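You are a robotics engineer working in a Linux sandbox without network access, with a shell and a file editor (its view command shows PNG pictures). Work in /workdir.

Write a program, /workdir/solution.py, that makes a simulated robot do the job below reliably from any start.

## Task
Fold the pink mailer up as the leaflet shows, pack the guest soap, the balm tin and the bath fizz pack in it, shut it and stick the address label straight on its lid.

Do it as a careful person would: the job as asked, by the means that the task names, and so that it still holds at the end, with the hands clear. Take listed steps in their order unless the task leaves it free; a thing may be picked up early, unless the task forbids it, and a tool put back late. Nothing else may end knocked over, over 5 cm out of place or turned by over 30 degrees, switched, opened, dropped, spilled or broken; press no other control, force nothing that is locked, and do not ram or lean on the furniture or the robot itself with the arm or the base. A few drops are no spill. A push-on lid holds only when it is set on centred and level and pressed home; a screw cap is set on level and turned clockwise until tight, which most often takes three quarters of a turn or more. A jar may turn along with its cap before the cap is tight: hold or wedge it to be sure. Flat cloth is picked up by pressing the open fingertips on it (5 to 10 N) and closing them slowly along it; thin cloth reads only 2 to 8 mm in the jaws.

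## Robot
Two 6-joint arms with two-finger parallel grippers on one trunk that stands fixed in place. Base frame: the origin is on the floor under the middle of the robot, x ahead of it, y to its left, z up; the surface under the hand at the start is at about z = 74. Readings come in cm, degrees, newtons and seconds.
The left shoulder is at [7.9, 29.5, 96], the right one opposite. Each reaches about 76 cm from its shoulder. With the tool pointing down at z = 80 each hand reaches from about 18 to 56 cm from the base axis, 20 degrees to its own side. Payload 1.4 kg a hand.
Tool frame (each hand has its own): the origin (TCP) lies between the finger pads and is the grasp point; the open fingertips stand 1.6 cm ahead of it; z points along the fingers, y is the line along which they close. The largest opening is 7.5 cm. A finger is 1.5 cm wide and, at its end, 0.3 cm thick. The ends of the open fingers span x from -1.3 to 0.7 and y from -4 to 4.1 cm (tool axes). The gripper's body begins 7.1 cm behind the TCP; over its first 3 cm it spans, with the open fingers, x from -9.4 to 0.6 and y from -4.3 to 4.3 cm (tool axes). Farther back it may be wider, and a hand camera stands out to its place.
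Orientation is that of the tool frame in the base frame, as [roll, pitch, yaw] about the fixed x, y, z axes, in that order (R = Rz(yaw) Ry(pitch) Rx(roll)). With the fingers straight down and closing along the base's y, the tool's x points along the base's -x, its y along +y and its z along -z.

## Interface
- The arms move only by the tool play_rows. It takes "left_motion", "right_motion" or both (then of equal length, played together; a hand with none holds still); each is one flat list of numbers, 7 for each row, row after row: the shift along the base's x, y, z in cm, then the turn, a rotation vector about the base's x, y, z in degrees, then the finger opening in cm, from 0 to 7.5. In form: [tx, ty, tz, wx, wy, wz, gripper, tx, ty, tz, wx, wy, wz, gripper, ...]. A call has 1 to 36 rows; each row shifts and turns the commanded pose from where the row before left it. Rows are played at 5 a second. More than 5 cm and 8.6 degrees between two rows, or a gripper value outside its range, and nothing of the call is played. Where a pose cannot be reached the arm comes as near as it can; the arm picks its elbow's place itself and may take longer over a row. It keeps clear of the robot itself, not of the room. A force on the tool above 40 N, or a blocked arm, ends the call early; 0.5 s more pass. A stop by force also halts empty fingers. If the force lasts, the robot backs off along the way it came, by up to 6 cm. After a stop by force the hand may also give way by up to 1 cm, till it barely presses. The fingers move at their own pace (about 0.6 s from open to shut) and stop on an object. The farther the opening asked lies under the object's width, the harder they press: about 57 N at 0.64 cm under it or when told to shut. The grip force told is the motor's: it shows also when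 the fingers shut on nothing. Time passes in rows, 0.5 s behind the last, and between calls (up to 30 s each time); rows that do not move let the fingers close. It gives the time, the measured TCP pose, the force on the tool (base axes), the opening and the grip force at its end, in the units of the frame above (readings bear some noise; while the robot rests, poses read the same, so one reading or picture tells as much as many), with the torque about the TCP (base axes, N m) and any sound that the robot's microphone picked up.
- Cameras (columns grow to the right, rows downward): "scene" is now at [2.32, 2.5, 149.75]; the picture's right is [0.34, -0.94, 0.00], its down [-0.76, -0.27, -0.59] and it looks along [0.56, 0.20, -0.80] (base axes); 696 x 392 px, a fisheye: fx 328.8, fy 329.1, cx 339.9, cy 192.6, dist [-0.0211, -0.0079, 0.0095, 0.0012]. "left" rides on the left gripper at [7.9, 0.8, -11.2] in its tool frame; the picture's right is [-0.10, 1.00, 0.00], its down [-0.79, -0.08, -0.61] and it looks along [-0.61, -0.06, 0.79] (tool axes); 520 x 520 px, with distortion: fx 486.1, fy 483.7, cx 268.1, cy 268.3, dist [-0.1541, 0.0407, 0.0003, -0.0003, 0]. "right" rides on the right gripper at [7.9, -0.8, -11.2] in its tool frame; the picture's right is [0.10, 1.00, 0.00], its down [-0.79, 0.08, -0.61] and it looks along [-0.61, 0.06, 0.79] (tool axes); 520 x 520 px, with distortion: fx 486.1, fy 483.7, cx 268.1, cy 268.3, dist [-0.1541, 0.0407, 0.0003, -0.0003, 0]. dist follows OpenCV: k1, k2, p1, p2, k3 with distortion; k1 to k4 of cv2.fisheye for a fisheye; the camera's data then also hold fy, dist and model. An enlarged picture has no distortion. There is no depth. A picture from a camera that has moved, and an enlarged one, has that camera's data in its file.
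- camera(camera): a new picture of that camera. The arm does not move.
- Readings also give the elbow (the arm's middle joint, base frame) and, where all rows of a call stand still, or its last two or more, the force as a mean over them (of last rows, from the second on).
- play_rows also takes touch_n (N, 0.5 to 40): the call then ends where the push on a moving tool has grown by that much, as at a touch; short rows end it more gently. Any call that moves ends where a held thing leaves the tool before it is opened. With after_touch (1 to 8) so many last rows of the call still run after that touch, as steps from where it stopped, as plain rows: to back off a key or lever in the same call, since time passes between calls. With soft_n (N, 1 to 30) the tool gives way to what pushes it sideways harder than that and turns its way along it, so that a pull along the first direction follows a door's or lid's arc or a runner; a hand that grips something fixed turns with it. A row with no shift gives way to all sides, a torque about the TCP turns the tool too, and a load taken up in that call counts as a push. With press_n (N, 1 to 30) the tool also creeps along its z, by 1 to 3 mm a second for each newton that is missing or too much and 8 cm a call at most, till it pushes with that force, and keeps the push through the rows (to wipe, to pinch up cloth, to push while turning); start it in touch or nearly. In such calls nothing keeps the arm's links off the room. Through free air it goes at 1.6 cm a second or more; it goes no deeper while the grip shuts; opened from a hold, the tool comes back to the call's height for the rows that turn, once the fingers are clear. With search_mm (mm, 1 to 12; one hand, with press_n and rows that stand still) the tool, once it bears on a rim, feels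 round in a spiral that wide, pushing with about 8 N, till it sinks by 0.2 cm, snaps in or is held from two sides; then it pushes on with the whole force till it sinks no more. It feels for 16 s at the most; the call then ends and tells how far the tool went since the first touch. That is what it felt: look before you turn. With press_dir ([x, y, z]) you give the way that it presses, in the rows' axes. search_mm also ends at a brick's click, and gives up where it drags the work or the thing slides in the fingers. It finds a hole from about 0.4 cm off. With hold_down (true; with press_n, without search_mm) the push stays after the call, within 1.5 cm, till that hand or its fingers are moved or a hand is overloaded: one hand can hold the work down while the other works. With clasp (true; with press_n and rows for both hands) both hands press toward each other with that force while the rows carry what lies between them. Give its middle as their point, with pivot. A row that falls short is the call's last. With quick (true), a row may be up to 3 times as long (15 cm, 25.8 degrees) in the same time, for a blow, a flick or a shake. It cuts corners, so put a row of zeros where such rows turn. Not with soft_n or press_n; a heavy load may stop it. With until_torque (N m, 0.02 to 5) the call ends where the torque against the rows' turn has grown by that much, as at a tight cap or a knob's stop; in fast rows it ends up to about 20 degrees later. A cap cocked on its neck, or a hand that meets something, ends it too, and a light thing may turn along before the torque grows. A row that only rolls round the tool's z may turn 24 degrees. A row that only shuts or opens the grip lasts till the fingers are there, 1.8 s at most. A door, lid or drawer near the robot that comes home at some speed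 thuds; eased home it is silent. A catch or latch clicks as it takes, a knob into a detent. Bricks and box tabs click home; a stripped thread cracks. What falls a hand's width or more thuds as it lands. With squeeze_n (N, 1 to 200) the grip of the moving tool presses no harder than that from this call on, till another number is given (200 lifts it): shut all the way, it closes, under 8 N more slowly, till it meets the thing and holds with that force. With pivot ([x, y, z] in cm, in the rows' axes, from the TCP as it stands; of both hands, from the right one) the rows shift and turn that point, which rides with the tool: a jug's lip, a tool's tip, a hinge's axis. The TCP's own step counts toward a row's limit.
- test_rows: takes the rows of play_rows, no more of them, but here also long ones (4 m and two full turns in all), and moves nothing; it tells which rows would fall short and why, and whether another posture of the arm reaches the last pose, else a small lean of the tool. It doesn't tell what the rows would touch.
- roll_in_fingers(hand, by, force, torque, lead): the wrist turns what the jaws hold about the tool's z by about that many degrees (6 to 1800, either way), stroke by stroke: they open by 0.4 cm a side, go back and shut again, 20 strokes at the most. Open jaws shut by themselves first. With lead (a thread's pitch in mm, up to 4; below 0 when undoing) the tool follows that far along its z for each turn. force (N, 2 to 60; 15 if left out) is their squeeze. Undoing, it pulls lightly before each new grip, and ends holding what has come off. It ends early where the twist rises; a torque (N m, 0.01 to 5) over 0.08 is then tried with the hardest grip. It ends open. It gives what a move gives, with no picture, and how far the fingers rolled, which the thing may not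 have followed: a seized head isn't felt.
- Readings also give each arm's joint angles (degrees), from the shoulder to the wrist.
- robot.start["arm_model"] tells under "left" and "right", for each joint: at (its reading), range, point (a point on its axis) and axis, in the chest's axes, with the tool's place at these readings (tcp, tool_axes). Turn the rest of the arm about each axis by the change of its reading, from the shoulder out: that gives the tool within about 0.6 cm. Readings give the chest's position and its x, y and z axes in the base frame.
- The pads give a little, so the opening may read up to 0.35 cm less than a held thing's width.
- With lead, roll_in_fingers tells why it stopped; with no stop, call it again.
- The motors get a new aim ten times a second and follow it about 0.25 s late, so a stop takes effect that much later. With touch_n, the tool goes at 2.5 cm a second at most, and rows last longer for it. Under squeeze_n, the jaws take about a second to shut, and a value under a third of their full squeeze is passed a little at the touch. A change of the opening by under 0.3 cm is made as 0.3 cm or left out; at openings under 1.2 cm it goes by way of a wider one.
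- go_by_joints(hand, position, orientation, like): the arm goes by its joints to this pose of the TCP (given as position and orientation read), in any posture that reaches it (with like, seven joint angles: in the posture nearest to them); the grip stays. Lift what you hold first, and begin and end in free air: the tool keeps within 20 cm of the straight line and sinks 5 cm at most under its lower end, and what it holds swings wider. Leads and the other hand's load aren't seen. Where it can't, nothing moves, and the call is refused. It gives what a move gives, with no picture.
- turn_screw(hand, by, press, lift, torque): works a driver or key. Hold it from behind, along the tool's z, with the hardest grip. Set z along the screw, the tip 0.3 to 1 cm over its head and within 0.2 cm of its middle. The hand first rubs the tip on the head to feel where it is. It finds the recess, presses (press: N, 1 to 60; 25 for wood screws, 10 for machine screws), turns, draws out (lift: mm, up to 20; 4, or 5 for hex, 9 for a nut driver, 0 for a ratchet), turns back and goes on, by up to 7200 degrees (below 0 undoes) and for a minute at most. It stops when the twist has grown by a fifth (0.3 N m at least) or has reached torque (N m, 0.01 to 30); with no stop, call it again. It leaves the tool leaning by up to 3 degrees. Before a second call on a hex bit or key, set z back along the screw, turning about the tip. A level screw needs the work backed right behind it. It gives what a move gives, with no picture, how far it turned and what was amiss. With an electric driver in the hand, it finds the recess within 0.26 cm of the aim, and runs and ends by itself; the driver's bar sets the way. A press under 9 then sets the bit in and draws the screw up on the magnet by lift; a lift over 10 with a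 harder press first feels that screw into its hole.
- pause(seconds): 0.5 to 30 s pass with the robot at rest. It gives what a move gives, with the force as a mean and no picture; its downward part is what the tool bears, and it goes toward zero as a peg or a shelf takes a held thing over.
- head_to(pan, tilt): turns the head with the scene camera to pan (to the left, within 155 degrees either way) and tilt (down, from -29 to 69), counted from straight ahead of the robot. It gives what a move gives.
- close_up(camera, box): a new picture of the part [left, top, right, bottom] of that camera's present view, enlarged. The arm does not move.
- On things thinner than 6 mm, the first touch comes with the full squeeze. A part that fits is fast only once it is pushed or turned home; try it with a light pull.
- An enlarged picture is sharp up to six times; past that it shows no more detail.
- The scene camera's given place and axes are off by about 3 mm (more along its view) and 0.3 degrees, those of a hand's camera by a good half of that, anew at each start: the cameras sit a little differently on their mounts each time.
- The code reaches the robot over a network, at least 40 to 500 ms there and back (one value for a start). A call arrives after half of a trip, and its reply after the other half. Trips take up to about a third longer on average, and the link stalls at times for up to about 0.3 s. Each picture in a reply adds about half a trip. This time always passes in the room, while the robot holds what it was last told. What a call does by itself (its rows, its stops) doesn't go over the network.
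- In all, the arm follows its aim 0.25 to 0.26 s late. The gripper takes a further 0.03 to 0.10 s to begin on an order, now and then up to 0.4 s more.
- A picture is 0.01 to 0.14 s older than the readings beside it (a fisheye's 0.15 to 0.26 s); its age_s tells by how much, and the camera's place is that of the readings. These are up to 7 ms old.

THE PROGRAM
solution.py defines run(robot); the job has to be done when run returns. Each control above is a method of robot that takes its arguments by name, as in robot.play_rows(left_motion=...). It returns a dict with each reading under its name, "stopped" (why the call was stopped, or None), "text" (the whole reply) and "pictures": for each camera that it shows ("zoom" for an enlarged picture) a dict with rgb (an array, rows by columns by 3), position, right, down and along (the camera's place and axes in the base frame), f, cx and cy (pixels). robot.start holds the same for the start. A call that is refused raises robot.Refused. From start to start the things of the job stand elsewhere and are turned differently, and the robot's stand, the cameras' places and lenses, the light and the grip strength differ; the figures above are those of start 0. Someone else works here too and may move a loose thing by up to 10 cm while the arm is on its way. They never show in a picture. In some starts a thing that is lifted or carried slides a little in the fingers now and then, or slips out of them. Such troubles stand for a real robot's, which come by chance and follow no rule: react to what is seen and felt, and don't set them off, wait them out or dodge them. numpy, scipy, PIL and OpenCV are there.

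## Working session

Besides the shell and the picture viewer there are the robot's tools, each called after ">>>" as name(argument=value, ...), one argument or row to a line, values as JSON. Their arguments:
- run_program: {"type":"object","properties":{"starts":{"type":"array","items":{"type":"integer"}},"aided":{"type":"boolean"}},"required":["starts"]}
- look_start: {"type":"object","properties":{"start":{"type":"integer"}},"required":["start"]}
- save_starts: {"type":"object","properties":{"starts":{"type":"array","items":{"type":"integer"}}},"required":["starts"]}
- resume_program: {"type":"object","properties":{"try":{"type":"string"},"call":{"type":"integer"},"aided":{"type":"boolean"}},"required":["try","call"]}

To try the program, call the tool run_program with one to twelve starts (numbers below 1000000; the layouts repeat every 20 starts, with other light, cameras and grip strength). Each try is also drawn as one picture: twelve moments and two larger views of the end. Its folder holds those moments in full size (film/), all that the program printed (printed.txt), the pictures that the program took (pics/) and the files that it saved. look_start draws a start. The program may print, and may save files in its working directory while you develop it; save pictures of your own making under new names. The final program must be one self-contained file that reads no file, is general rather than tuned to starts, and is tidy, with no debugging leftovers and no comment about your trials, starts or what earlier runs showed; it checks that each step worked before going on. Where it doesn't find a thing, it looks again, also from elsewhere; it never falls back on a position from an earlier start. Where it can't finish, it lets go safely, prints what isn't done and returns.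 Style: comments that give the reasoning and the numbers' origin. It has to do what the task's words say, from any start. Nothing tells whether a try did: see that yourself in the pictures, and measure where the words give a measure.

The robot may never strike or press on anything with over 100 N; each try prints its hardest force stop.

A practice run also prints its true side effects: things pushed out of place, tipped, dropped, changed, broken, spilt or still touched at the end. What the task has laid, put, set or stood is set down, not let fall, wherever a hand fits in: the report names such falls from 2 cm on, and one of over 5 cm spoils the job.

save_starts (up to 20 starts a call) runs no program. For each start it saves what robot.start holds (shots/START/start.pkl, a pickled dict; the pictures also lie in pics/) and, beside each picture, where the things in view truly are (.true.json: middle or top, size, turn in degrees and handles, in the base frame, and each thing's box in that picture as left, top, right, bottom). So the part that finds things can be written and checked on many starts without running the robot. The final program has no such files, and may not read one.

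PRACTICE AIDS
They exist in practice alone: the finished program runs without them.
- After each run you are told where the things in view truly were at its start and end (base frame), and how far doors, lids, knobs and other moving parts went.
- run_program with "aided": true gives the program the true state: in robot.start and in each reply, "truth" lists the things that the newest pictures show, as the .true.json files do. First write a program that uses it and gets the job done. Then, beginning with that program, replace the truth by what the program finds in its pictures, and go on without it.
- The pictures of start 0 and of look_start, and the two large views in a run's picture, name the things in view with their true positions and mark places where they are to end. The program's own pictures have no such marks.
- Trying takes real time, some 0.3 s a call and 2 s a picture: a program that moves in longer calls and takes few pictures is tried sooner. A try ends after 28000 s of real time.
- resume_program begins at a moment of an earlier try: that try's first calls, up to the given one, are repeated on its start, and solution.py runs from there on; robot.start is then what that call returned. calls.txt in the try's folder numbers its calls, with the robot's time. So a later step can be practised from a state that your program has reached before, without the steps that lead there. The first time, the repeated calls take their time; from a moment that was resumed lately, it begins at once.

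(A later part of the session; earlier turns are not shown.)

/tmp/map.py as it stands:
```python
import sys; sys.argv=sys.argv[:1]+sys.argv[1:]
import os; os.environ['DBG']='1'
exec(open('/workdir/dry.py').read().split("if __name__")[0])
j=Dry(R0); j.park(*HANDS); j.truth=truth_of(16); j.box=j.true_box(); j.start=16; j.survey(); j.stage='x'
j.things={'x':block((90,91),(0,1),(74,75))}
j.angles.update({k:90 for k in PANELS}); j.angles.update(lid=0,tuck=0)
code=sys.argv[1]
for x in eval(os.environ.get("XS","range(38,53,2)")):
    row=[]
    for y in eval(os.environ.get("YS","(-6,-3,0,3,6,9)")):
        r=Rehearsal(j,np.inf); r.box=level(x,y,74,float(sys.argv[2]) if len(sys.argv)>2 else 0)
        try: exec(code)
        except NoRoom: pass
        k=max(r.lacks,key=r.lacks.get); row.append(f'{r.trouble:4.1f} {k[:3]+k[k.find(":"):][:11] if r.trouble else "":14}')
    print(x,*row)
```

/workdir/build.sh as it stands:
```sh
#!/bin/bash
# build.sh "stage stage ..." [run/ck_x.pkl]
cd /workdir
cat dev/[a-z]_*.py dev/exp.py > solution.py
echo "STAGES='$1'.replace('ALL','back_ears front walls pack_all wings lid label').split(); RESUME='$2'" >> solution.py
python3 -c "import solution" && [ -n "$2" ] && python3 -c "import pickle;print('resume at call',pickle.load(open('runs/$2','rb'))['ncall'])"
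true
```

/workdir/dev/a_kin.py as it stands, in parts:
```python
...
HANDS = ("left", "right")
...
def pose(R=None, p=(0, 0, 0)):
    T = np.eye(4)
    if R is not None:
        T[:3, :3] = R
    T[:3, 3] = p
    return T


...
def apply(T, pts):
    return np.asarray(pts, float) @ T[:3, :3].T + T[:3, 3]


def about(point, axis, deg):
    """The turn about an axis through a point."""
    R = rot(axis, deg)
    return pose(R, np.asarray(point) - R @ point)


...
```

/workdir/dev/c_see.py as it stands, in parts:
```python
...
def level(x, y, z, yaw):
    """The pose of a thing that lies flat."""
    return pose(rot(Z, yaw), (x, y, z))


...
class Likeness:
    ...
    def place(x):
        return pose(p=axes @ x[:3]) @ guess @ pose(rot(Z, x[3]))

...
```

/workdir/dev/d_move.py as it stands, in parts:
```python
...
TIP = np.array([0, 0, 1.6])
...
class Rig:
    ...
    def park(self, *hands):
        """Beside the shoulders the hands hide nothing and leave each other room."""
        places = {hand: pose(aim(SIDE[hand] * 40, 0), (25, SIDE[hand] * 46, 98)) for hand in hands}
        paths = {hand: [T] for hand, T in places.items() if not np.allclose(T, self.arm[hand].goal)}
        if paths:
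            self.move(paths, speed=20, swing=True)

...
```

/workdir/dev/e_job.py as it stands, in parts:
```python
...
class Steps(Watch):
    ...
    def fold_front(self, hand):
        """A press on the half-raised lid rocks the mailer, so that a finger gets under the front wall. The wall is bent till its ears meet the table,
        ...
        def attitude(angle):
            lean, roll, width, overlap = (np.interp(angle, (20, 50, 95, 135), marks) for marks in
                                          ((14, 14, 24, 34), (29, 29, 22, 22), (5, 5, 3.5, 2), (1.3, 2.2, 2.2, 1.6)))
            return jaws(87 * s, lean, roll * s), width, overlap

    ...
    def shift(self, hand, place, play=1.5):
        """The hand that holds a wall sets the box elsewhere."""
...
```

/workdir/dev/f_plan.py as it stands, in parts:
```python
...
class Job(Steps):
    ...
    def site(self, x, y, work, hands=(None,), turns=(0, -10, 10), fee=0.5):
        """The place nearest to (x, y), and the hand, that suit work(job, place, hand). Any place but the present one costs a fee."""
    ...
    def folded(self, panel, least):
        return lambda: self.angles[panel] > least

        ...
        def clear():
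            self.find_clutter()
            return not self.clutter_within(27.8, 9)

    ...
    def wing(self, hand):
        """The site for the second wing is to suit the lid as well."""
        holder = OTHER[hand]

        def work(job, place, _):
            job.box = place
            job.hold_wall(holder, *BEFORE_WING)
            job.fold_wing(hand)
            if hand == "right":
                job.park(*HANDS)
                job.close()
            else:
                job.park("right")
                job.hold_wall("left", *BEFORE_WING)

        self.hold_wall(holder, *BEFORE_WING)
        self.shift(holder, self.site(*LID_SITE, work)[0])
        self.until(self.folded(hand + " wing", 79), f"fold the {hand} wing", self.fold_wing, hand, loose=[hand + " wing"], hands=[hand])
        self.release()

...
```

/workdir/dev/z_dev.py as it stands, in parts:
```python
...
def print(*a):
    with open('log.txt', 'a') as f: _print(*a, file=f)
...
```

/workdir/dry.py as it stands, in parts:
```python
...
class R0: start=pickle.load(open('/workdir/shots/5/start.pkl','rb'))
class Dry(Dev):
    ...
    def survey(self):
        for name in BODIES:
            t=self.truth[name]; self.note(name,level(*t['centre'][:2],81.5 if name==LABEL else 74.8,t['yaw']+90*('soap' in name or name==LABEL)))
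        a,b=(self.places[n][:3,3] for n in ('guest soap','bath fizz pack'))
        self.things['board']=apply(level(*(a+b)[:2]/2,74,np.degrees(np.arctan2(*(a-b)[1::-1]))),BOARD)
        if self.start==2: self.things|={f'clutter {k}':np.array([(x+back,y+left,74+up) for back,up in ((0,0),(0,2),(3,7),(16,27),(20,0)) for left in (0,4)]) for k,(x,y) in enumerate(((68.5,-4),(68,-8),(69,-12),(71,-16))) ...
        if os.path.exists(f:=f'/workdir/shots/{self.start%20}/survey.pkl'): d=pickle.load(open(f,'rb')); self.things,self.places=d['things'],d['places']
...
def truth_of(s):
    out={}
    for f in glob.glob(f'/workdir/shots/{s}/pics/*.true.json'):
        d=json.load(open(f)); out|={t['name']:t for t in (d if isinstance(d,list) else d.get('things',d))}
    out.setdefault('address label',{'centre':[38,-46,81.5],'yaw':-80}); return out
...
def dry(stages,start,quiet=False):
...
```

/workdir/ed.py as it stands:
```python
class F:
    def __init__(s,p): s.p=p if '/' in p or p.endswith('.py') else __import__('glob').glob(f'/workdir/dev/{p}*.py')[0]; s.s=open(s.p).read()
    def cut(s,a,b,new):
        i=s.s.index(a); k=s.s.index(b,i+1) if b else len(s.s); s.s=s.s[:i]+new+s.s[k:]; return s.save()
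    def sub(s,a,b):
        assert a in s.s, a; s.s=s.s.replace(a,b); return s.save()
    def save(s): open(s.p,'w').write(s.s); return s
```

```bash
cd /workdir && PYTHONPATH=. python3 - <<'E'
from ed import F
F('e_').sub("back = pose(p=self.box[:3, :3] @ (-4, -2, 0.8)) @ right.now","back = pose(p=self.box[:3, :3] @ (-4, -2, 0.8)) @ about(apply(right.now, TIP), Y, 3) @ right.now")
F('f_').sub("LID_SITE = 46.5, 6","LID_SITE = 46.5, 3.5").sub("# Both hands reach the upright lid's end only within 3 cm of this place.","# Both hands reach the upright lid's end only within about 2 cm before and behind this place; farther left, the label is out of reach.")
E
XS="(43.5,44.5,45.5,46.5,47.5,48.5)" YS="(-2.5,-.5,1.5,3.5,5.5)" python3 /tmp/map.py "r.close()"; ./D ALL 16 6 14 18 | sed 's/best \(back_ears\|front\|walls\|pack_all\) [^}]*}//g'; ./build.sh "prepare x_v ALL"
```

```text
43.5  inf rea:twist       inf rea:twist       4.1 rea:draw_back   0.9 rea:draw_back   1.0 rea:close     
44.5  inf rea:twist       4.4 rea:draw_back   1.7 rea:draw_back   0.0                 0.0               
45.5  4.2 rea:draw_back   2.0 rea:draw_back   0.1 rea:draw_back   0.0                 0.0               
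46.5  1.6 rea:draw_back   0.1 rea:draw_back   0.0                 0.0                 0.0               
47.5  1.7 rea:fold_tuck   0.5 rea:fold_tuck   0.0                 0.0                 0.0               
48.5  inf rea:fold_tuck   inf rea:fold_tuck   1.7 rea:fold_tuck   1.0 rea:fold_tuck   0.4 rea:fold_tuck 
6:             best label 3.5 [(-4.1, 1.1, -135), 72, 33, 20] {feeder: 0.4, clutter: 0.0, reach: 0.1}
14:        best wings 1.1 [(41.0, 0.0, 0), None] {} best wings 1.2 [(46.5, -0.5, 0), None] {}
18:    
```

```bash
cd /workdir && PYTHONPATH=. python3 - <<'E'
from ed import F
F('f_').sub("self.shift(holder, self.site(*LID_SITE, work)[0])","self.shift(holder, self.site(*LID_SITE, work)[0], 0.7)")
E
./build.sh "prepare x_v ALL"; cat S Q
```

```text
#!/usr/bin/env python3
# S run-prefix : events of a batch; angles at the ends of stages
import sys,re,glob
for d in sorted(glob.glob(f'/workdir/runs/{sys.argv[1]}*')):
    old={}; new={}; out=['#### '+d.split('/')[-1]]
    for l in open(d+'/log.txt'):
        l=l.strip()
        if re.match(r'\d+ @',l): new={k:int(v) for k,v in re.findall(r'(\w+)[=~](-?\d+)',l)}; n=l.split()[0]
        elif re.match(r'\d+ [lr]\[|(left|right) True|nominal|best|confirm|== x_|.*heard: click, click',l): pass
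        elif l.startswith('=='):
            out.append(f"<{l.split()[1]} {l.split()[4]} "+' '.join(f'{k}{v}' for k,v in new.items() if abs(v-old.get(k,0))>4 and k[-1] not in 'oit')+'>'); old=new
        else: out.append('\n  '+re.sub(r'[~^]{4,} ?|np.int64| \(the readings.*','',l)[:170]+'\n')
    print(' '.join(out).replace('\n \n','\n').replace(' >','>'))
#!/bin/bash
# Q run pattern before after : log slice around the first match
cd /workdir; n=$(grep -n "$2" runs/$1/log.txt | sed -n "${5:-1}p" | cut -d: -f1); c=$(head -$n runs/$1/log.txt | grep -oE '^[0-9]+ ' | tail -1); echo "--- $1 $c $(head -$n runs/$1/log.txt | grep -oE ' (B|F)[=~][0-9]+' | tail -2 | tr -d '\n')"; ./P $1 $((c-$3)) $((c+$4)) | sed -E 's/ box\[[^]]*\] -?[0-9]+\/0//' | cut -c1-170
```

>>> run_program(
  starts=[50,55,56,57],
  aided=true,
)

```text
start 50: the program ran to its end; ended at 890 s after 417 calls; force stops 0; side effects: none; picture: runs/133_start50/film.png
truly, at the start (base frame, cm): pink mailer middle [33.3, 0.8, 74.1], turned -117.0 degrees; guest soap middle [58.3, 33.1, 75.9], turned 93.0 degrees; pink mailer inside top [33.6, 0.6, 74.3], turned -117.0 degrees; balm tin middle [50.5, 32.8, 75.8], turned 93.0 degrees; bath fizz pack middle [42.7, 32.4, 76.0], turned 93.0 degrees; address label middle [38.2, -34.5, 81.5], turned -54.0 degrees; pink mailer right outer wall middle [28.1, -9.5, 74.1], turned to -0.0 degrees (shut 90.0, open 0.0); pink mailer right front ear middle [21.0, -5.3, 74.1], turned to -0.0 degrees (shut 90.0, open 0.0); pink mailer right wall top middle [26.7, -12.2, 74.1], turned to 0.0 degrees (shut 90.0, open 0.0); pink mailer right inner wall middle [25.4, -14.8, 74.1], turned to 0.0 degrees (shut 90.0, open 0.0); pink mailer front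 wall middle [25.9, 4.5, 74.1], turned to 0.0 degrees (shut 90.0, open 0.0); pink mailer right back ear middle [35.6, -12.7, 74.1], turned to 0.0 degrees (shut 90.0, open 0.0); pink mailer back wall middle [40.7, -3.0, 74.1], turned to -0.0 degrees (shut 90.0, open 0.0); pink mailer right lid wing middle [43.7, -15.3, 74.1], turned to 0.0 degrees (shut 90.0, open 0.0); pink mailer left outer wall middle [38.5, 11.0, 74.1], turned to -0.0 degrees (shut 90.0, open 0.0); pink mailer left front ear middle [30.9, 14.2, 74.1], turned to -0.0 degrees (shut 90.0, open 0.0)
truly, at the end (base frame, cm): pink mailer middle [47.7, 3.3, 74.1], turned -90.0 degrees; address label middle [47.6, 1.1, 79.4], turned -89.0 degrees; label feeder middle [41.2, -32.3, 77.7], turned -54.0 degrees; pink mailer left front ear middle [44.4, 11.8, 76.7], turned to 89.5 degrees (shut 90.0, open 0.0)
truly, parts that move: pink mailer right outer wall turns from 90 (shut) to 0 (open) degrees: -0 at the start, -1 to 90.5 on the way, 89.5 at the end; pink mailer right front ear turns from 90 (shut) to 0 (open) degrees: -0 at the start, -27.9 to 171.1 on the way, 89.5 at the end; pink mailer right wall top turns from 90 (shut) to 0 (open) degrees: 0 at the start, -0.2 to 99.5 on the way, 83.1 at the end; pink mailer right inner wall turns from 90 (shut) to 0 (open) degrees: 0 at the start, 0 to 97.8 on the way, 96 at the end; pink mailer front wall turns from 90 (shut) to 0 (open) degrees: 0 at the start, 0 to 146.9 on the way, 89.3 at the end; pink mailer right back ear turns from 90 (shut) to 0 (open) degrees: 0 at the start, 0 to 172 on the way, 89.5 at the end; pink mailer back wall turns from 90 (shut) to 0 (open) degrees: -0 at the start, -0 to 91.1 on the way, 91.1 at the end; pink mailer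 right lid wing turns from 90 (shut) to 0 (open) degrees: 0 at the start, 0 to 145.4 on the way, 88.8 at the end

start 55: the program ran to its end; ended at 890 s after 406 calls; force stops 0; side effects: none; picture: runs/133_start55/film.png
truly, at the start (base frame, cm): pink mailer middle [36.5, 9.5, 74.1], turned -104.0 degrees; guest soap middle [56.3, 47.4, 75.9], turned 117.0 degrees; pink mailer inside top [36.9, 9.4, 74.3], turned -104.0 degrees; balm tin middle [49.3, 43.9, 75.8], turned 117.0 degrees; bath fizz pack middle [42.3, 40.4, 76.0], turned 117.0 degrees; address label middle [48.4, -28.3, 81.5], turned -63.0 degrees; label feeder middle [51.8, -26.6, 77.7], turned -63.0 degrees; pink mailer right inner wall middle [32.2, -7.3, 74.1], turned to 0.0 degrees (shut 90.0, open 0.0); pink mailer right wall top middle [32.9, -4.5, 74.1], turned to 0.0 degrees (shut 90.0, open 0.0); pink mailer right outer wall middle [33.7, -1.6, 74.1], turned to -0.0 degrees (shut 90.0, open 0.0); pink mailer right back ear middle [41.7, -3.1, 74.1], turned to 0.0 degrees (shut 90.0, open 0.0); gift board middle [49.3, 43.9, 74.4], turned 117.0 degrees; pink mailer left front ear middle [31.2, 22.2, 74.1], turned to -0.0 degrees (shut 90.0, open 0.0); pink mailer right front ear middle [25.9, 0.9, 74.1], turned to -0.0 degrees (shut 90.0, open 0.0); pink mailer right lid wing middle [50.2, -3.9, 74.1], turned to 0.0 degrees (shut 90.0, open 0.0); pink mailer left inner wall middle [40.8, 26.4, 74.1], turned to 0.0 degrees (shut 90.0, open 0.0)
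truly, at the end (base frame, cm): pink mailer middle [46.9, 3.5, 74.1], turned -90.0 degrees; address label middle [46.2, 1.2, 79.4], turned -90.0 degrees; label feeder middle [51.8, -26.6, 77.7], turned -63.0 degrees; pink mailer left front ear middle [43.6, 12.0, 76.7], turned to 89.5 degrees (shut 90.0, open 0.0); pink mailer left wall top middle [46.8, 12.1, 79.5], turned to 81.3 degrees (shut 90.0, open 0.0)
truly, parts that move: pink mailer right inner wall turns from 90 (shut) to 0 (open) degrees: 0 at the start, -0.4 to 104.1 on the way, 97.6 at the end; pink mailer right wall top turns from 90 (shut) to 0 (open) degrees: 0 at the start, -0.5 to 98.3 on the way, 81.6 at the end; pink mailer right outer wall turns from 90 (shut) to 0 (open) degrees: -0 at the start, -1.3 to 90.5 on the way, 89.5 at the end; pink mailer right back ear turns from 90 (shut) to 0 (open) degrees: 0 at the start, 0 to 172 on the way, 89.5 at the end; pink mailer left front ear turns from 90 (shut) to 0 (open) degrees: -0 at the start, -32.8 to 169.8 on the way, 89.5 at the end; pink mailer right front ear turns from 90 (shut) to 0 (open) degrees: -0 at the start, -32.8 to 169.3 on the way, 89.5 at the end; pink mailer right lid wing turns from 90 (shut) to 0 (open) degrees: 0 at the start, 0 to 146.9 on the way, 88.8 at the end; pink mailer left inner wall turns from 90 (shut) to 0 (open) degrees: 0 at the start, -0.9 to 111 on the way, 97.9 at the end

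start 56: the program ran to its end; ended at 845 s after 400 calls; force stops 0; side effects: none; picture: runs/133_start56/film.png
truly, at the start (base frame, cm): pink mailer middle [28.2, -8.1, 74.1], turned -84.0 degrees; guest soap middle [35.2, 32.8, 75.9], turned -104.0 degrees; pink mailer inside top [28.6, -8.0, 74.3], turned -84.0 degrees; balm tin middle [42.7, 30.9, 75.8], turned -104.0 degrees; bath fizz pack middle [50.3, 28.9, 76.0], turned -104.0 degrees; address label middle [28.2, -41.9, 81.5], turned -64.0 degrees; gift board middle [42.7, 30.9, 74.4], turned -104.0 degrees; pink mailer left inner wall middle [26.3, 9.2, 74.1], turned to 0.0 degrees (shut 90.0, open 0.0); pink mailer left wall top middle [26.6, 6.3, 74.1], turned to 0.0 degrees (shut 90.0, open 0.0); pink mailer front wall middle [20.0, -9.0, 74.1], turned to 0.0 degrees (shut 90.0, open 0.0); pink mailer left back ear middle [35.1, 3.7, 74.1], turned to 0.0 degrees (shut 90.0, open 0.0); pink mailer left outer wall middle [26.9, 3.3, 74.1], turned to -0.0 degrees (shut 90.0, open 0.0); pink mailer right outer wall middle [29.5, -19.5, 74.1], turned to -0.0 degrees (shut 90.0, open 0.0); pink mailer right front ear middle [21.3, -19.9, 74.1], turned to -0.0 degrees (shut 90.0, open 0.0); pink mailer back wall middle [36.5, -7.2, 74.1], turned to -0.0 degrees (shut 90.0, open 0.0); pink mailer left lid wing middle [43.6, 3.3, 74.1], turned to 0.0 degrees (shut 90.0, open 0.0)
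truly, at the end (base frame, cm): pink mailer middle [46.8, 3.4, 74.1], turned -88.0 degrees; address label middle [47.3, 0.6, 79.5], turned -89.0 degrees; label feeder middle [31.6, -40.2, 77.7], turned -64.0 degrees; pink mailer left front ear middle [43.3, 11.8, 76.7], turned to 89.5 degrees (shut 90.0, open 0.0); pink mailer left wall top middle [46.5, 11.9, 79.5], turned to 82.1 degrees (shut 90.0, open 0.0)
truly, parts that move: pink mailer left inner wall turns from 90 (shut) to 0 (open) degrees: 0 at the start, -0.4 to 107.2 on the way, 97.1 at the end; pink mailer left wall top turns from 90 (shut) to 0 (open) degrees: 0 at the start, -0.5 to 99.3 on the way, 82.1 at the end; pink mailer front wall turns from 90 (shut) to 0 (open) degrees: 0 at the start, 0 to 146.4 on the way, 89.3 at the end; pink mailer left back ear turns from 90 (shut) to 0 (open) degrees: 0 at the start, 0 to 172 on the way, 89.5 at the end; pink mailer left outer wall turns from 90 (shut) to 0 (open) degrees: -0 at the start, -1.2 to 90.5 on the way, 89.5 at the end; pink mailer right outer wall turns from 90 (shut) to 0 (open) degrees: -0 at the start, -1.1 to 90.5 on the way, 89.5 at the end; pink mailer right front ear turns from 90 (shut) to 0 (open) degrees: -0 at the start, -27.9 to 170.3 on the way, 89.5 at the end; pink mailer back wall turns from 90 (shut) to 0 (open) degrees: -0 at the start, -0 to 91.4 on the way, 91.2 at the end

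start 57: the program ran to its end; ended at 890 s after 381 calls; force stops 0; side effects: none; picture: runs/133_start57/film.png
truly, at the start (base frame, cm): pink mailer middle [35.4, -3.0, 74.1], turned -102.0 degrees; guest soap middle [37.2, 29.3, 75.9], turned -81.0 degrees; pink mailer inside top [35.8, -3.1, 74.3], turned -102.0 degrees; balm tin middle [44.9, 30.6, 75.8], turned -81.0 degrees; bath fizz pack middle [52.6, 31.8, 76.0], turned -81.0 degrees; pink mailer front wall middle [27.4, -1.3, 74.1], turned to 0.0 degrees (shut 90.0, open 0.0); pink mailer right front ear middle [25.2, -12.1, 74.1], turned to -0.0 degrees (shut 90.0, open 0.0); pink mailer right outer wall middle [33.1, -14.3, 74.1], turned to -0.0 degrees (shut 90.0, open 0.0); pink mailer right wall top middle [32.5, -17.2, 74.1], turned to 0.0 degrees (shut 90.0, open 0.0); pink mailer left front ear middle [29.7, 9.4, 74.1], turned to -0.0 degrees (shut 90.0, open 0.0); pink mailer right inner wall middle [31.9, -20.1, 74.1], turned to 0.0 degrees (shut 90.0, open 0.0); pink mailer back wall middle [43.6, -4.7, 74.1], turned to -0.0 degrees (shut 90.0, open 0.0); pink mailer right back ear middle [41.2, -15.4, 74.1], turned to 0.0 degrees (shut 90.0, open 0.0); pink mailer left outer wall middle [37.8, 8.2, 74.1], turned to -0.0 degrees (shut 90.0, open 0.0); pink mailer left wall top middle [38.4, 11.1, 74.1], turned to 0.0 degrees (shut 90.0, open 0.0); pink mailer left back ear middle [45.7, 6.0, 74.1], turned to 0.0 degrees (shut 90.0, open 0.0)
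truly, at the end (base frame, cm): pink mailer middle [47.8, 3.6, 74.1], turned -88.0 degrees; address label middle [48.0, 1.3, 79.5], turned -88.0 degrees; label feeder middle [44.5, -46.1, 77.7], turned -120.0 degrees; pink mailer left front ear middle [44.3, 12.0, 76.7], turned to 89.5 degrees (shut 90.0, open 0.0); pink mailer left wall top middle [47.5, 12.1, 79.5], turned to 81.2 degrees (shut 90.0, open 0.0)
truly, parts that move: pink mailer front wall turns from 90 (shut) to 0 (open) degrees: 0 at the start, 0 to 141.6 on the way, 89.1 at the end; pink mailer right front ear turns from 90 (shut) to 0 (open) degrees: -0 at the start, -14.4 to 165.1 on the way, 89.5 at the end; pink mailer right outer wall turns from 90 (shut) to 0 (open) degrees: -0 at the start, -1.3 to 90.5 on the way, 89.5 at the end; pink mailer right wall top turns from 90 (shut) to 0 (open) degrees: 0 at the start, -0.3 to 98.4 on the way, 80.8 at the end; pink mailer left front ear turns from 90 (shut) to 0 (open) degrees: -0 at the start, -14.4 to 172 on the way, 89.5 at the end; pink mailer right inner wall turns from 90 (shut) to 0 (open) degrees: 0 at the start, -0.1 to 109.6 on the way, 98.4 at the end; pink mailer back wall turns from 90 (shut) to 0 (open) degrees: -0 at the start, -0 to 91.3 on the way, 91.3 at the end; pink mailer right back ear turns from 90 (shut) to 0 (open) degrees: 0 at the start, 0 to 170.7 on the way, 89.5 at the end
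```

```bash
cd /workdir; ./S 133 | grep -v SEE; cat P
```

```text
#### 133_start50 <prepare 42> <back_ears 104 LBe90 RBe92> 
  !! 142 ['stopped in row 6 (right hand): the held thing left the tool; the commanded pose is now the measured one']
 <front 194 B33 F78 LFe88 RFe89> <walls 259 B88 F88> 
  Mishap while trying to pack the balm tin: the balm tin is not where it should be.
 <pack_all 315> <wings 365 Lw85 Rw84> 
  lid 87
 <lid 389 Lid91 Rw89 flap88> <label 416>
#### 133_start55 <prepare 42> <back_ears 103 LBe89 RBe89> <front 169 B32 F77 LFe88 RFe87> <walls 245 B89 F89> 
  !! 271 ['stopped in row 1 (left hand): the held thing left the tool; the commanded pose is now the measured one']
  Mishap while trying to pack the bath fizz pack: a move ended early: stopped in row 1 (left hand): the held thing left the tool; the commanded pose is now the measured one
 <pack_all 307> <wings 357 Lw83 Rw85> 
  lid 87
 <lid 378 Lw89 Lid91 flap88> <label 405>
#### 133_start56 <prepare 42> <back_ears 103 LBe88 RBe89> <front 170 B34 F77 LFe87 RFe87> <walls 253 B88 F88> <pack_all 301> <wings 351 Lw84 Rw84> 
  lid 90
 <lid 371 Lw89 Lid91 flap88> <label 399>
#### 133_start57 <prepare 42> <back_ears 95 LBe91 RBe92> <front 163 B34 F75 LFe90 RFe85> <walls 233 B90 F88 RFe90> <pack_all 281> <wings 331 Lw85 Rw84> 
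  lid 90
 <lid 353 Lid91 flap88> <label 380>
#!/bin/bash
# P run from to [cols width step] : log lines of calls from..to; montage of the pictures among them
cd /workdir; d=runs/$1; python3 - "$@" <<'F'
import sys,re,json,subprocess
d='runs/'+sys.argv[1]; a,b=int(sys.argv[2]),int(sys.argv[3]); old={}
for l in open(d+'/log.txt'):
    m=re.match(r'\s*(?:!! |SEE |confirm )?(\d+) ',l)
    new={k:int(v) for k,v in re.findall(r' (\w+)[=~](-?\d+)',l)}
    if m and a<=int(m[1])<=b:
        l=re.sub(r' (\w+)[=~](-?\d+)',lambda x:x[0] if abs(int(x[2])-old.get(x[1],0))>1 else '',l.rstrip()); print(re.sub(r' r\[[-0-9 ]+\]','',l)[:220])
    if new: old=new
fs=[d+'/pics/'+j[1] for j in map(json.loads,open(d+'/truths.jsonl')) if a<=j[0]<=b]
if len(sys.argv)>4: subprocess.run(['python3','mont.py','pics/m.png',sys.argv[4],sys.argv[5],*[f.replace('.json','.png') for f in fs[::int((sys.argv[6:] or [1])[0])]]])
F
```

```bash
cd /workdir && cat > /tmp/fw.py <<'E'
import glob,re,sys
for d in sorted(glob.glob('runs/1[1-3][0-9]_*')):
    try: L=open(d+'/log.txt').read().split('\n')
    except: continue
    for i,l in enumerate(L):
        m=re.match(r'\d+ @.* F=(\d+)',l)
        if m and int(m[1])>50:
            prev=[x for x in L[max(0,i-10):i] if re.match(r'\d+ [lr]\[',x)]
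            hard=[re.sub(r' r\[[-0-9 ]+\]| w\d.*|^\d+ | e\[[^]]*\]','',x) for x in prev if re.search(r'f\[\S* ?\S+ +\S+ +-[12]\d\.',x)]
            if hard: print(d[5:],m[1],hard[0],'|',hard[-1], re.findall(r'[LR]Fe=-?\d+',l)[:1])
            break
E
python3 /tmp/fw.py | tail -32; ./Q 133_start57 " F=" 14 0
```

```text
113_start5 87 r[-2.7 -3.9 2.4] f[ 7. -1.6 -13.1] | r[-2.5 -3.9 2.1] f[ 7.3 -1.3 -13.8] ['LFe=-14']
113_start8 87 r[-2.8 -4.1 2.5] f[ 9.1 0.1 -16.1] | r[-2.5 -4.1 2.1] f[ 8.7 -0.6 -15.2] ['LFe=-13']
114_start26 89 r[-1.2 -4. 2.2] f[ 6.3 -2. -13.2] | r[-1.1 -4. 2.1] f[ 6.6 -1.8 -13.6] ['LFe=-22']
114_start27 89 l[-2.9 4.2 1.8] f[ 8.3 0.2 -15.8] | l[-2.8 4.2 1.6] f[ 8.3 0.5 -15.5] ['LFe=-22']
114_start28 90 r[-3.1 -4.1 2. ] f[ 7.5 -1.2 -13.3] | r[-2.8 -4.1 1.5] f[ 8. -1.1 -13.9] ['LFe=-26']
114_start29 86 r[-2.6 -4. 2.8] f[ 9. 0.3 -15.9] | r[-2.3 -4. 2.3] f[ 9.4 0.1 -16. ] ['LFe=-9']
114_start30 87 r[-3.1 -3.9 2. ] f[ 8.2 0.1 -15.5] | r[-2.9 -3.9 1.7] f[ 8.7 -0.2 -15.4] ['LFe=-16']
114_start32 87 r[-2.2 -4.2 2.8] f[ 7.9 0.3 -15.1] | r[-1.8 -4.2 2.2] f[ 9. 0.4 -16.2] ['LFe=-11']
114_start35 87 r[-3. -3.8 2.4] f[ 8.7 -0.1 -16.7] | r[-2.7 -3.8 2. ] f[ 8.8 -0.3 -16.8] ['LFe=-14']
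119_start20 87 r[-2.7 -4.2 2.5] f[ 8.5 0.4 -16.5] | r[-2.3 -4.2 2. ] f[ 7.4 -1.1 -13.9] ['LFe=-18']
119_start22 88 r[-2.5 -4.3 2.5] f[ 8.4 0.6 -17.4] | r[-2.1 -4.3 2. ] f[ 7.7 -0.9 -14.9] ['LFe=-17']
119_start24 83 r[-3.6 -3.9 2.2] f[ 9.8 1.4 -17. ] | r[-3.3 -3.9 1.9] f[ 9.9 1.6 -17.4] []
119_start26 88 r[-2.1 -4. 2. ] f[ 6.7 -1.8 -13.5] | r[-2. -4. 1.9] f[ 7.1 -1.4 -14.3] ['LFe=-19']
119_start30 86 r[-3. -3.9 2.4] f[ 9. 0.7 -16.7] | r[-2.7 -3.8 2. ] f[ 8.4 -0.1 -15.4] ['LFe=-12']
119_start32 86 r[-3.1 -4. 2.3] f[ 8.5 0.4 -15.6] | r[-2.8 -4.1 1.9] f[ 8.7 0.1 -15.7] ['LFe=-11']
119_start34 85 r[-3.4 -3.9 2.4] f[ 7.8 2.9 -10.9] | r[-3.2 -4. 1.9] f[ 11.3 1.5 -19. ] ['RFe=-8']
119_start35 86 r[-3. -3.8 2.6] f[ 9. 0.1 -17.4] | r[-2.7 -3.8 2.2] f[ 8.5 -0.7 -15.8] ['LFe=-9']
119_start36 82 r[-3.6 -3.9 2.3] f[ 9.8 1.1 -18.2] | r[-3.4 -3.9 2.1] f[ 9.1 0.2 -16.7] []
119_start38 85 r[-3.1 -3.8 2.4] f[ 7.8 -0.2 -15.6] | r[-2.9 -3.8 2.2] f[ 7.4 -0.9 -14.5] ['RFe=-9']
120_start21 87 r[-2.5 -3.5 2.3] f[ 6.5 -2. -11.3] | r[-2.3 -3.5 1.9] f[ 8.8 0.2 -15.7] ['LFe=-15']
120_start23 81 r[-3.7 -4. 2.3] f[ 11.8 3. -19.6] | r[-3.6 -3.9 2.2] f[ 10.6 1.6 -17.1] []
120_start25 86 r[-2.6 -4.1 2.3] f[ 7. -1.3 -13.7] | r[-2.4 -4. 2.1] f[ 7.8 -0.7 -14.9] ['LFe=-9']
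120_start31 85 r[-3.5 -4. 2.3] f[ 10. 1.7 -19.4] | r[-3.2 -4. 1.9] f[ 9.6 1. -18.1] ['LFe=-9']
120_start33 88 l[-2.9 3.8 2.4] f[ 8.2 1.2 -13.7] | l[-2.5 3.8 1.8] f[ 8.4 1.2 -13.8] ['LFe=-18']
120_start35 86 r[-3. -3.8 2.6] f[ 8.3 -0.7 -15.2] | r[-2.6 -3.8 2.2] f[ 8.5 -0.6 -15.9] ['LFe=-12']
120_start37 85 r[-3.4 -4. 2.2] f[ 9.6 1.2 -17.5] | r[-3.1 -4. 1.9] f[ 9.3 0.4 -16.2] ['LFe=-9']
120_start38 85 r[-3.2 -3.9 2.4] f[ 8.1 0.2 -16.7] | r[-2.9 -3.9 2.1] f[ 7.4 -0.9 -14.5] ['RFe=-10']
120_start39 86 r[-2.1 -4. 3. ] f[ 8.7 0.3 -16.6] | r[-1.6 -4. 2.4] f[ 7.7 -0.9 -14.5] ['LFe=-10']
133_start50 72 r[-4. -3.8 2.3] f[ 9.3 0.7 -17. ] | l[ 1.8 0.6 -0.3] f[ -3.2 1.5 -20.9] []
133_start55 87 r[-2.9 -3.9 2.4] f[ 7.9 -1. -15.3] | r[-2.6 -3.9 2. ] f[ 8.2 -1. -15.4] ['LFe=-15']
133_start56 86 r[-3.3 -3.5 2.4] f[ 8.3 -0.4 -15.9] | r[-3.1 -3.4 2. ] f[ 8.5 -0.4 -15.8] ['LFe=-12']
133_start57 84 r[-3.5 -4.1 2. ] f[ 10.6 2.3 -19.5] | r[-3.3 -4.1 1.9] f[ 10. 1.2 -17.8] []
--- 133_start57 100   B=58 F=3
86 r[ 8.4 -9.6 3.2] e[ 0.4 0.3 -0.2] f[-0.4 1.1 1.1] w2.6/0 RBe=74
87 r[ 8.6 -8. 3.8] e[ 0.6 0.2 -0.1] f[-0.7 1.9 -2. ] w2.6/0 RBe=96
88 r[ 8.2 -6.6 3.4] e[ 0.2 -0. -0. ] f[-0.5 1.4 -0.4] w2.6/1 RBe=120
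89 r[ 8.2 -5.6 2.4] e[ 0.2 -0.1 -0.1] f[-0.6 1.2 -1. ] w2.6/0 RBe=144
90 r[ 8.1 -5. 0.9] e[ 0.1 -0.2 -0.1] f[-0.4 0.7 -1.4] w2.6/0 RBe=170
91 r[ 8.1 -5. 0.9] e[ 0.1 -0.2 -0. ] f[-0.4 0.6 -1.2] w2.6/0
92 r[ 8.4 -3.8 9.2] e[ 0.1 -0.3 0.1] f[-0.5 0.4 0.5] w2.6/0 RBe=93
93 l[1.7 9.1 9.1] e[0.2 0.1 0.1] f[-0.5 -0.5 -0.6] w0.0/39
94 l[-6.2 44.8 22.5] e[-0.4 -0. 0.1] f[ 1. -0.8 1.4] w0.0/39 r[ -7.2 -47.4 22.9] e[-0.2 -0.2 0.6] f[ 0.5 0.8 -3.9] w2.6/0
95 @ 118
96 l[6.6 8.7 6.9] e[-0.3 0.3 -0.4] f[0.1 0.2 3.7] w3.5/0
97 @ 120
98 l[6.6 8.4 2.8] e[-0. -0. -0.1] f[-0.1 0.1 -0. ] w3.5/0
99 l[6.6 8.4 2.8] e[-0. -0. -0.1] f[-0.1 0.1 0. ] w0.2/52
100 l[10. 7.3 2.7] e[-0.5 0.3 -0.5] f[-0. -0.1 1.6] w0.2/51 box[ 6. -0.9 0.4] -3/3 B=58 F=3 LBe=92
```

```bash
cd /workdir && ./P 133_start50 128 166 | sed -E 's/ box\[[^]]*\] -?[0-9]+\/0//' | grep -v '^[0-9]* l' | cut -c1-150
```

```text
128 r[-9.2 -3.7 0.9] e[0.7 0. 0. ] f[ 3.1 -0.5 5.7] w5.1/3 box[-0.2 0.4 0.5] 0/3 F=17
129 r[-9.1 -3.6 1.5] e[-0.7 0.1 -0.6] f[ 7. 0.2 -3.7] w5.0/2 box[-0.2 0.4 0.4] 0/3 F=26
130 r[-7.5 -3.6 2.5] e[0.2 0.1 0.1] f[ 5.7 0.8 -1.7] w4.8/2 F=54
131 r[-6.4 -3.6 2.9] e[-0.2 0.1 -0.3] f[ 7.1 0.4 -1. ] w4.1/4 F=69
132 r[-5.9 -3.6 2.8] e[-0.9 0.1 -0.5] f[ 8.1 0. -1.7] w3.3/3 F=78
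133 r[-4.7 -3.6 2.8] e[-0.3 0.1 -0.6] f[ 5.3 -1.6 1.9] w3.0/3 F=108
134 r[-4.1 -3.7 2.5] e[-0.9 0. -0.4] f[ 6.2 -0.3 -3.2] w2.2/8 F=121
135 r[-3.9 -3.6 2.5] e[-1.2 0.1 -0.2] f[ 8.9 3.1 -11.5] w2.2/13 F=123
136 r[-4. -3.6 2.5] e[-1.2 0.1 -0.1] f[ 9.6 3.2 -12.5] w2.2/14
137 r[-4. -3.6 2.5] e[-1.2 0.1 -0.1] f[ 10. 3.3 -13.2] w2.2/14
138 r[-4.1 -3.8 2.3] e[-0.1 -0.2 -0.1] f[ 9.4 1. -17. ] w2.2/14
139 r[-4.1 -3.8 2.3] e[-0. 0. -0.] f[ 9.3 0.6 -16.7] w2.2/13
140 r[-4. -3.8 2.3] e[ 0. -0. -0.] f[ 9.3 0.7 -16.9] w2.2/13
141 r[-4. -3.8 2.3] e[-0. -0. -0.] f[ 9.3 0.7 -17. ] w2.2/13
   !! 142 ['stopped in row 6 (right hand): the held thing left the tool; the commanded pose is now the measured one']
142 r[-4.4 -3.2 5.6] e[-1.1 0. -4.3] f[-10.6 -14.4 23.4] w1.9/0 F=98
146 r[-3.3 -2.8 10.1] e[-0. 0.4 0.2] f[ 0.7 -0.2 -1. ] w1.9/0 F=72
147 r[-15.1 -45. 22.5] e[-0.1 0.1 0.1] f[ 0.1 0.1 -0.3] w1.9/0
150 @ 181
152 @ 184
154 r[-8.1 -3.2 4. ] e[ 1.3 -0.2 1.5] f[ 3.9 3.4 -11.3] w5.0/2 F=92
155 r[-5.8 -3.2 4.1] e[1.7 0.5 1.5] f[ 4.5 1.4 -4.3] w4.8/1 F=89
156 r[-3.4 -3.8 3.9] e[ 0.8 -0.1 0.6] f[ 4.5 1.8 -5.3] w2.8/0 F=122
157 r[-2.6 -3.4 3.2] e[0.2 0.3 0.5] f[ 1.6 -1.4 -0.3] w2.0/0 F=136 LFe=-3 RFe=-3
158 r[-2.5 -3.7 2.9] e[ 0.1 -0.3 -0.3] f[ 7.9 -0.1 -14.9] w2.0/0 F=139 LFe=-8 RFe=-8
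159 r[-2.3 -3.7 2.6] e[ 0.2 0. -0.2] f[ 6.7 -1.9 -11.9] w2.0/1 F=143 LFe=-18 RFe=-18
160 r[-2.2 -3.7 2.5] e[ 0.2 0. -0.1] f[ 7.9 -0.6 -14.4] w2.0/0 F=146 LFe=-24 RFe=-26
161 r[-2.1 -3.7 2.4] e[ 0.1 -0. -0.1] f[ 8.3 -0.2 -15.1] w2.0/0 RFe=-28
162 r[-1.5 -2.8 10.5] e[-0.1 0.4 0.3] f[ 0. -0.9 0.3] w2.0/0 F=87 LFe=-11 RFe=-12
163 r[-15.1 -44.8 22.4] e[-0. 0.2 0. ] f[-0.2 -0.3 0.6] w2.0/0
166 @ 200
```

```bash
cd /workdir && cat > /tmp/b.py <<'E'
import sys,os
exec(open('/workdir/dry.py').read().split("if __name__")[0])
for hand,y in (('right',0),('left',-6),('right',8),('right',-10)):
    j=Dry(R0); j.park(*HANDS); j.truth=truth_of(11); j.start=11; j.survey(); j.stage='x'
    j.box=level(38,y,74,0); j.angles.update({'back':36,'left back ear':90,'right back ear':90}); j.worst.clear()
    j.fold_front(hand); print(hand,y,{k:v for k,v in j.worst.items() if 'hands' in k or 'trunk' in k})
E
python3 /tmp/b.py; sed -i 's/(5, 5, 3.5, 2), (1.3, 2.2, 2.2, 1.6)/(5, 5, 3.6, 3.1), (1.3, 2.2, 2.1, 1.6)/' dev/e_job.py; python3 /tmp/b.py
```

```text
right 0 {'hands': (2.8, [6, 3], 15), 'cmd hands': (2.1, [12, 5], 10), 'cmd trunk': (2.4, [6], 4), 'trunk': (2.8, [4], 4)}
left -6 {'hands': (2.8, [2, 6], 15), 'cmd hands': (1.7, [4, 12], 10), 'cmd trunk': (2.4, [6], 4), 'trunk': (2.8, [5], 4)}
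right 8 {'hands': (2.8, [6, 3], 16), 'cmd hands': (1.6, [6, 1], 8), 'cmd trunk': (2.4, [6], 4), 'trunk': (2.7, [4], 4)}
right -10 {'hands': (2.8, [6, 3], 16), 'cmd hands': (3.2, [12, 5], 10), 'cmd trunk': (2.5, [6], 4), 'trunk': (2.8, [4], 4)}
right 0 {'hands': (2.0, [6, 3], 15), 'cmd hands': (2.1, [12, 5], 10), 'cmd trunk': (2.4, [6], 4), 'trunk': (2.8, [4], 4)}
left -6 {'hands': (2.0, [2, 6], 15), 'cmd hands': (1.7, [4, 12], 10), 'cmd trunk': (2.4, [6], 4), 'trunk': (2.8, [5], 4)}
right 8 {'hands': (2.0, [6, 3], 16), 'cmd hands': (1.6, [6, 1], 8), 'cmd trunk': (2.4, [6], 4), 'trunk': (2.7, [4], 4)}
right -10 {'hands': (2.0, [6, 3], 16), 'cmd hands': (3.2, [12, 5], 10), 'cmd trunk': (2.5, [6], 4), 'trunk': (2.8, [4], 4)}
```

```bash
cd /workdir && head -22 dev/a_kin.py; grep -n "count\b" dev/[a-y]_*.py | grep -v "#dev" | cut -c1-80 | head -30; grep -n "self.folded" dev/f_plan.py | cut -c1-110
```

```text
"""Fold the pink mailer, pack the three gifts, shut it and stick the address label on.

The order is the leaflet's: back and front wall with their ears, side walls rolled over the ears till their tabs click,
gifts, the lid's wings and tuck, lid, label.

Three things shape the program:
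- The arms are soft and their readings are some degrees off. So the flat blank first serves to calibrate arms and cameras,
  and every move carries the force that it is to exert, which is turned into an offset of the joints' aim.
- Creases spring back to about half of the angle that they were bent to. So flaps are bent far past square, and then stand by themselves.
- Things slip or get moved. So a model of the mailer is matched to a picture after each step, and a step is repeated till it is seen to be done.

Units are cm, degrees, newtons and seconds. The mailer's frame lies under the middle of its base: u toward the back wall, v to the left, z up.
"""
import copy
import re
from functools import partial
from itertools import product

import cv2
import numpy as np
from scipy.optimize import least_squares
from scipy.spatial.transform import Rotation as Rot
dev/d_move.py:43:def straight(hand, start, end, count):
dev/d_move.py:46:    line = np.linspace(start, end, count + 1)[1:]
dev/d_move.py:47:    for k in range(count - 1):
dev/d_move.py:48:        q, margin = ik(hand, blend(a, b, (k + 1) / count) @ pos
dev/d_move.py:138:        self.clicks += sum(line.count("click") for line in rep
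dev/d_move.py:189:        for count in range(240):
dev/d_move.py:190:            if count > 40 and count % 2 and len(best[1]) > 2:
dev/d_move.py:193:                spread, stops = 2 + count / 16, [start + t * (
dev/d_move.py:236:            count = -(-len(rows) // -(-len(rows) // 36))
dev/d_move.py:238:            for row in rows[:count]:
dev/d_move.py:247:                count = int(short[1])
dev/d_move.py:248:                for hand, (T, _) in rows[count - 1].items():
dev/d_move.py:259:                count = min(count, int(gave[1]))
dev/d_move.py:260:                self.play([wanted | rows[count - 1]])
dev/d_move.py:261:            rows = rows[count:]
167:            self.until(self.folded(hand + " back ear", 78), f"fold the {hand} back ear", self.back_ear, ha
200:        self.until(self.folded("front", 82), "stand the front wall up", nudge, loose=["front"])
203:        self.until(self.folded("front", 81), "raise the front wall", self.front_wall, loose=["back", "fron
205:            self.until(self.folded(hand + " front ear", 75), f"fold the {hand} front ear", self.front_ear,
297:        self.until(self.folded(hand + " wing", 79), f"fold the {hand} wing", self.fold_wing, hand, loose=[
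302:            self.until(self.folded(hand + " wing", 79), f"fold the {hand} wing", self.wing, hand, loose=[h
```

```bash
cd /workdir && PYTHONPATH=. python3 - <<'E'
from ed import F
F('f_').sub('''        return lambda: self.angles[panel] > least
''','''        """A check of a crease's angle. After each vain try it is content with a degree less, as a near miss is no reason to give up."""
        demands = iter(range(least + 1, 0, -1))
        return lambda: self.angles[panel] > next(demands)
''').sub('self.folded("front", 81), "raise','self.folded("front", 83), "raise')
F('e_').sub('''        def attitude(angle):
            lean, roll''','''        def attitude(angle):
            # The jaws stay 3 cm open, or the wall's edge would jam against the inner finger.
            lean, roll''')
E
./D ALL 6 7 11 | cut -c1-300; ./build.sh "prepare x_v ALL"
```

```text
7: best back_ears 1.5 [(32.0, -6.0, 0), None] {} best front 2.2 [(40.0, -6.0, -10), left] {} best front 2.4 [(40.0, -6.0, -10), left] {clutter: 0.2} best front 1.4 [(40.0, -6.0, -10), left] {} best front 1.4 [(40.0, -6.0, -10), right] {} best front 1.4 [(40.0, -6.0, -10), left] {} best walls 1.3 [(4
6: best back_ears 3.4 [(28.0, 6.0, 0), None] {clutter: 1.4} best back_ears 1.0 [((15, 6), (0, -14.5)), 115] {} best back_ears 1.8 [((3, 9), (0, -14.5)), 95] {clutter: 1.0} best back_ears 2.4 [(28.0, 6.0, 0), None] {clutter: 1.4} best front 2.6 [(38.0, 8.0, 0), right] {clutter: 0.7} best front 7.5 [(
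```

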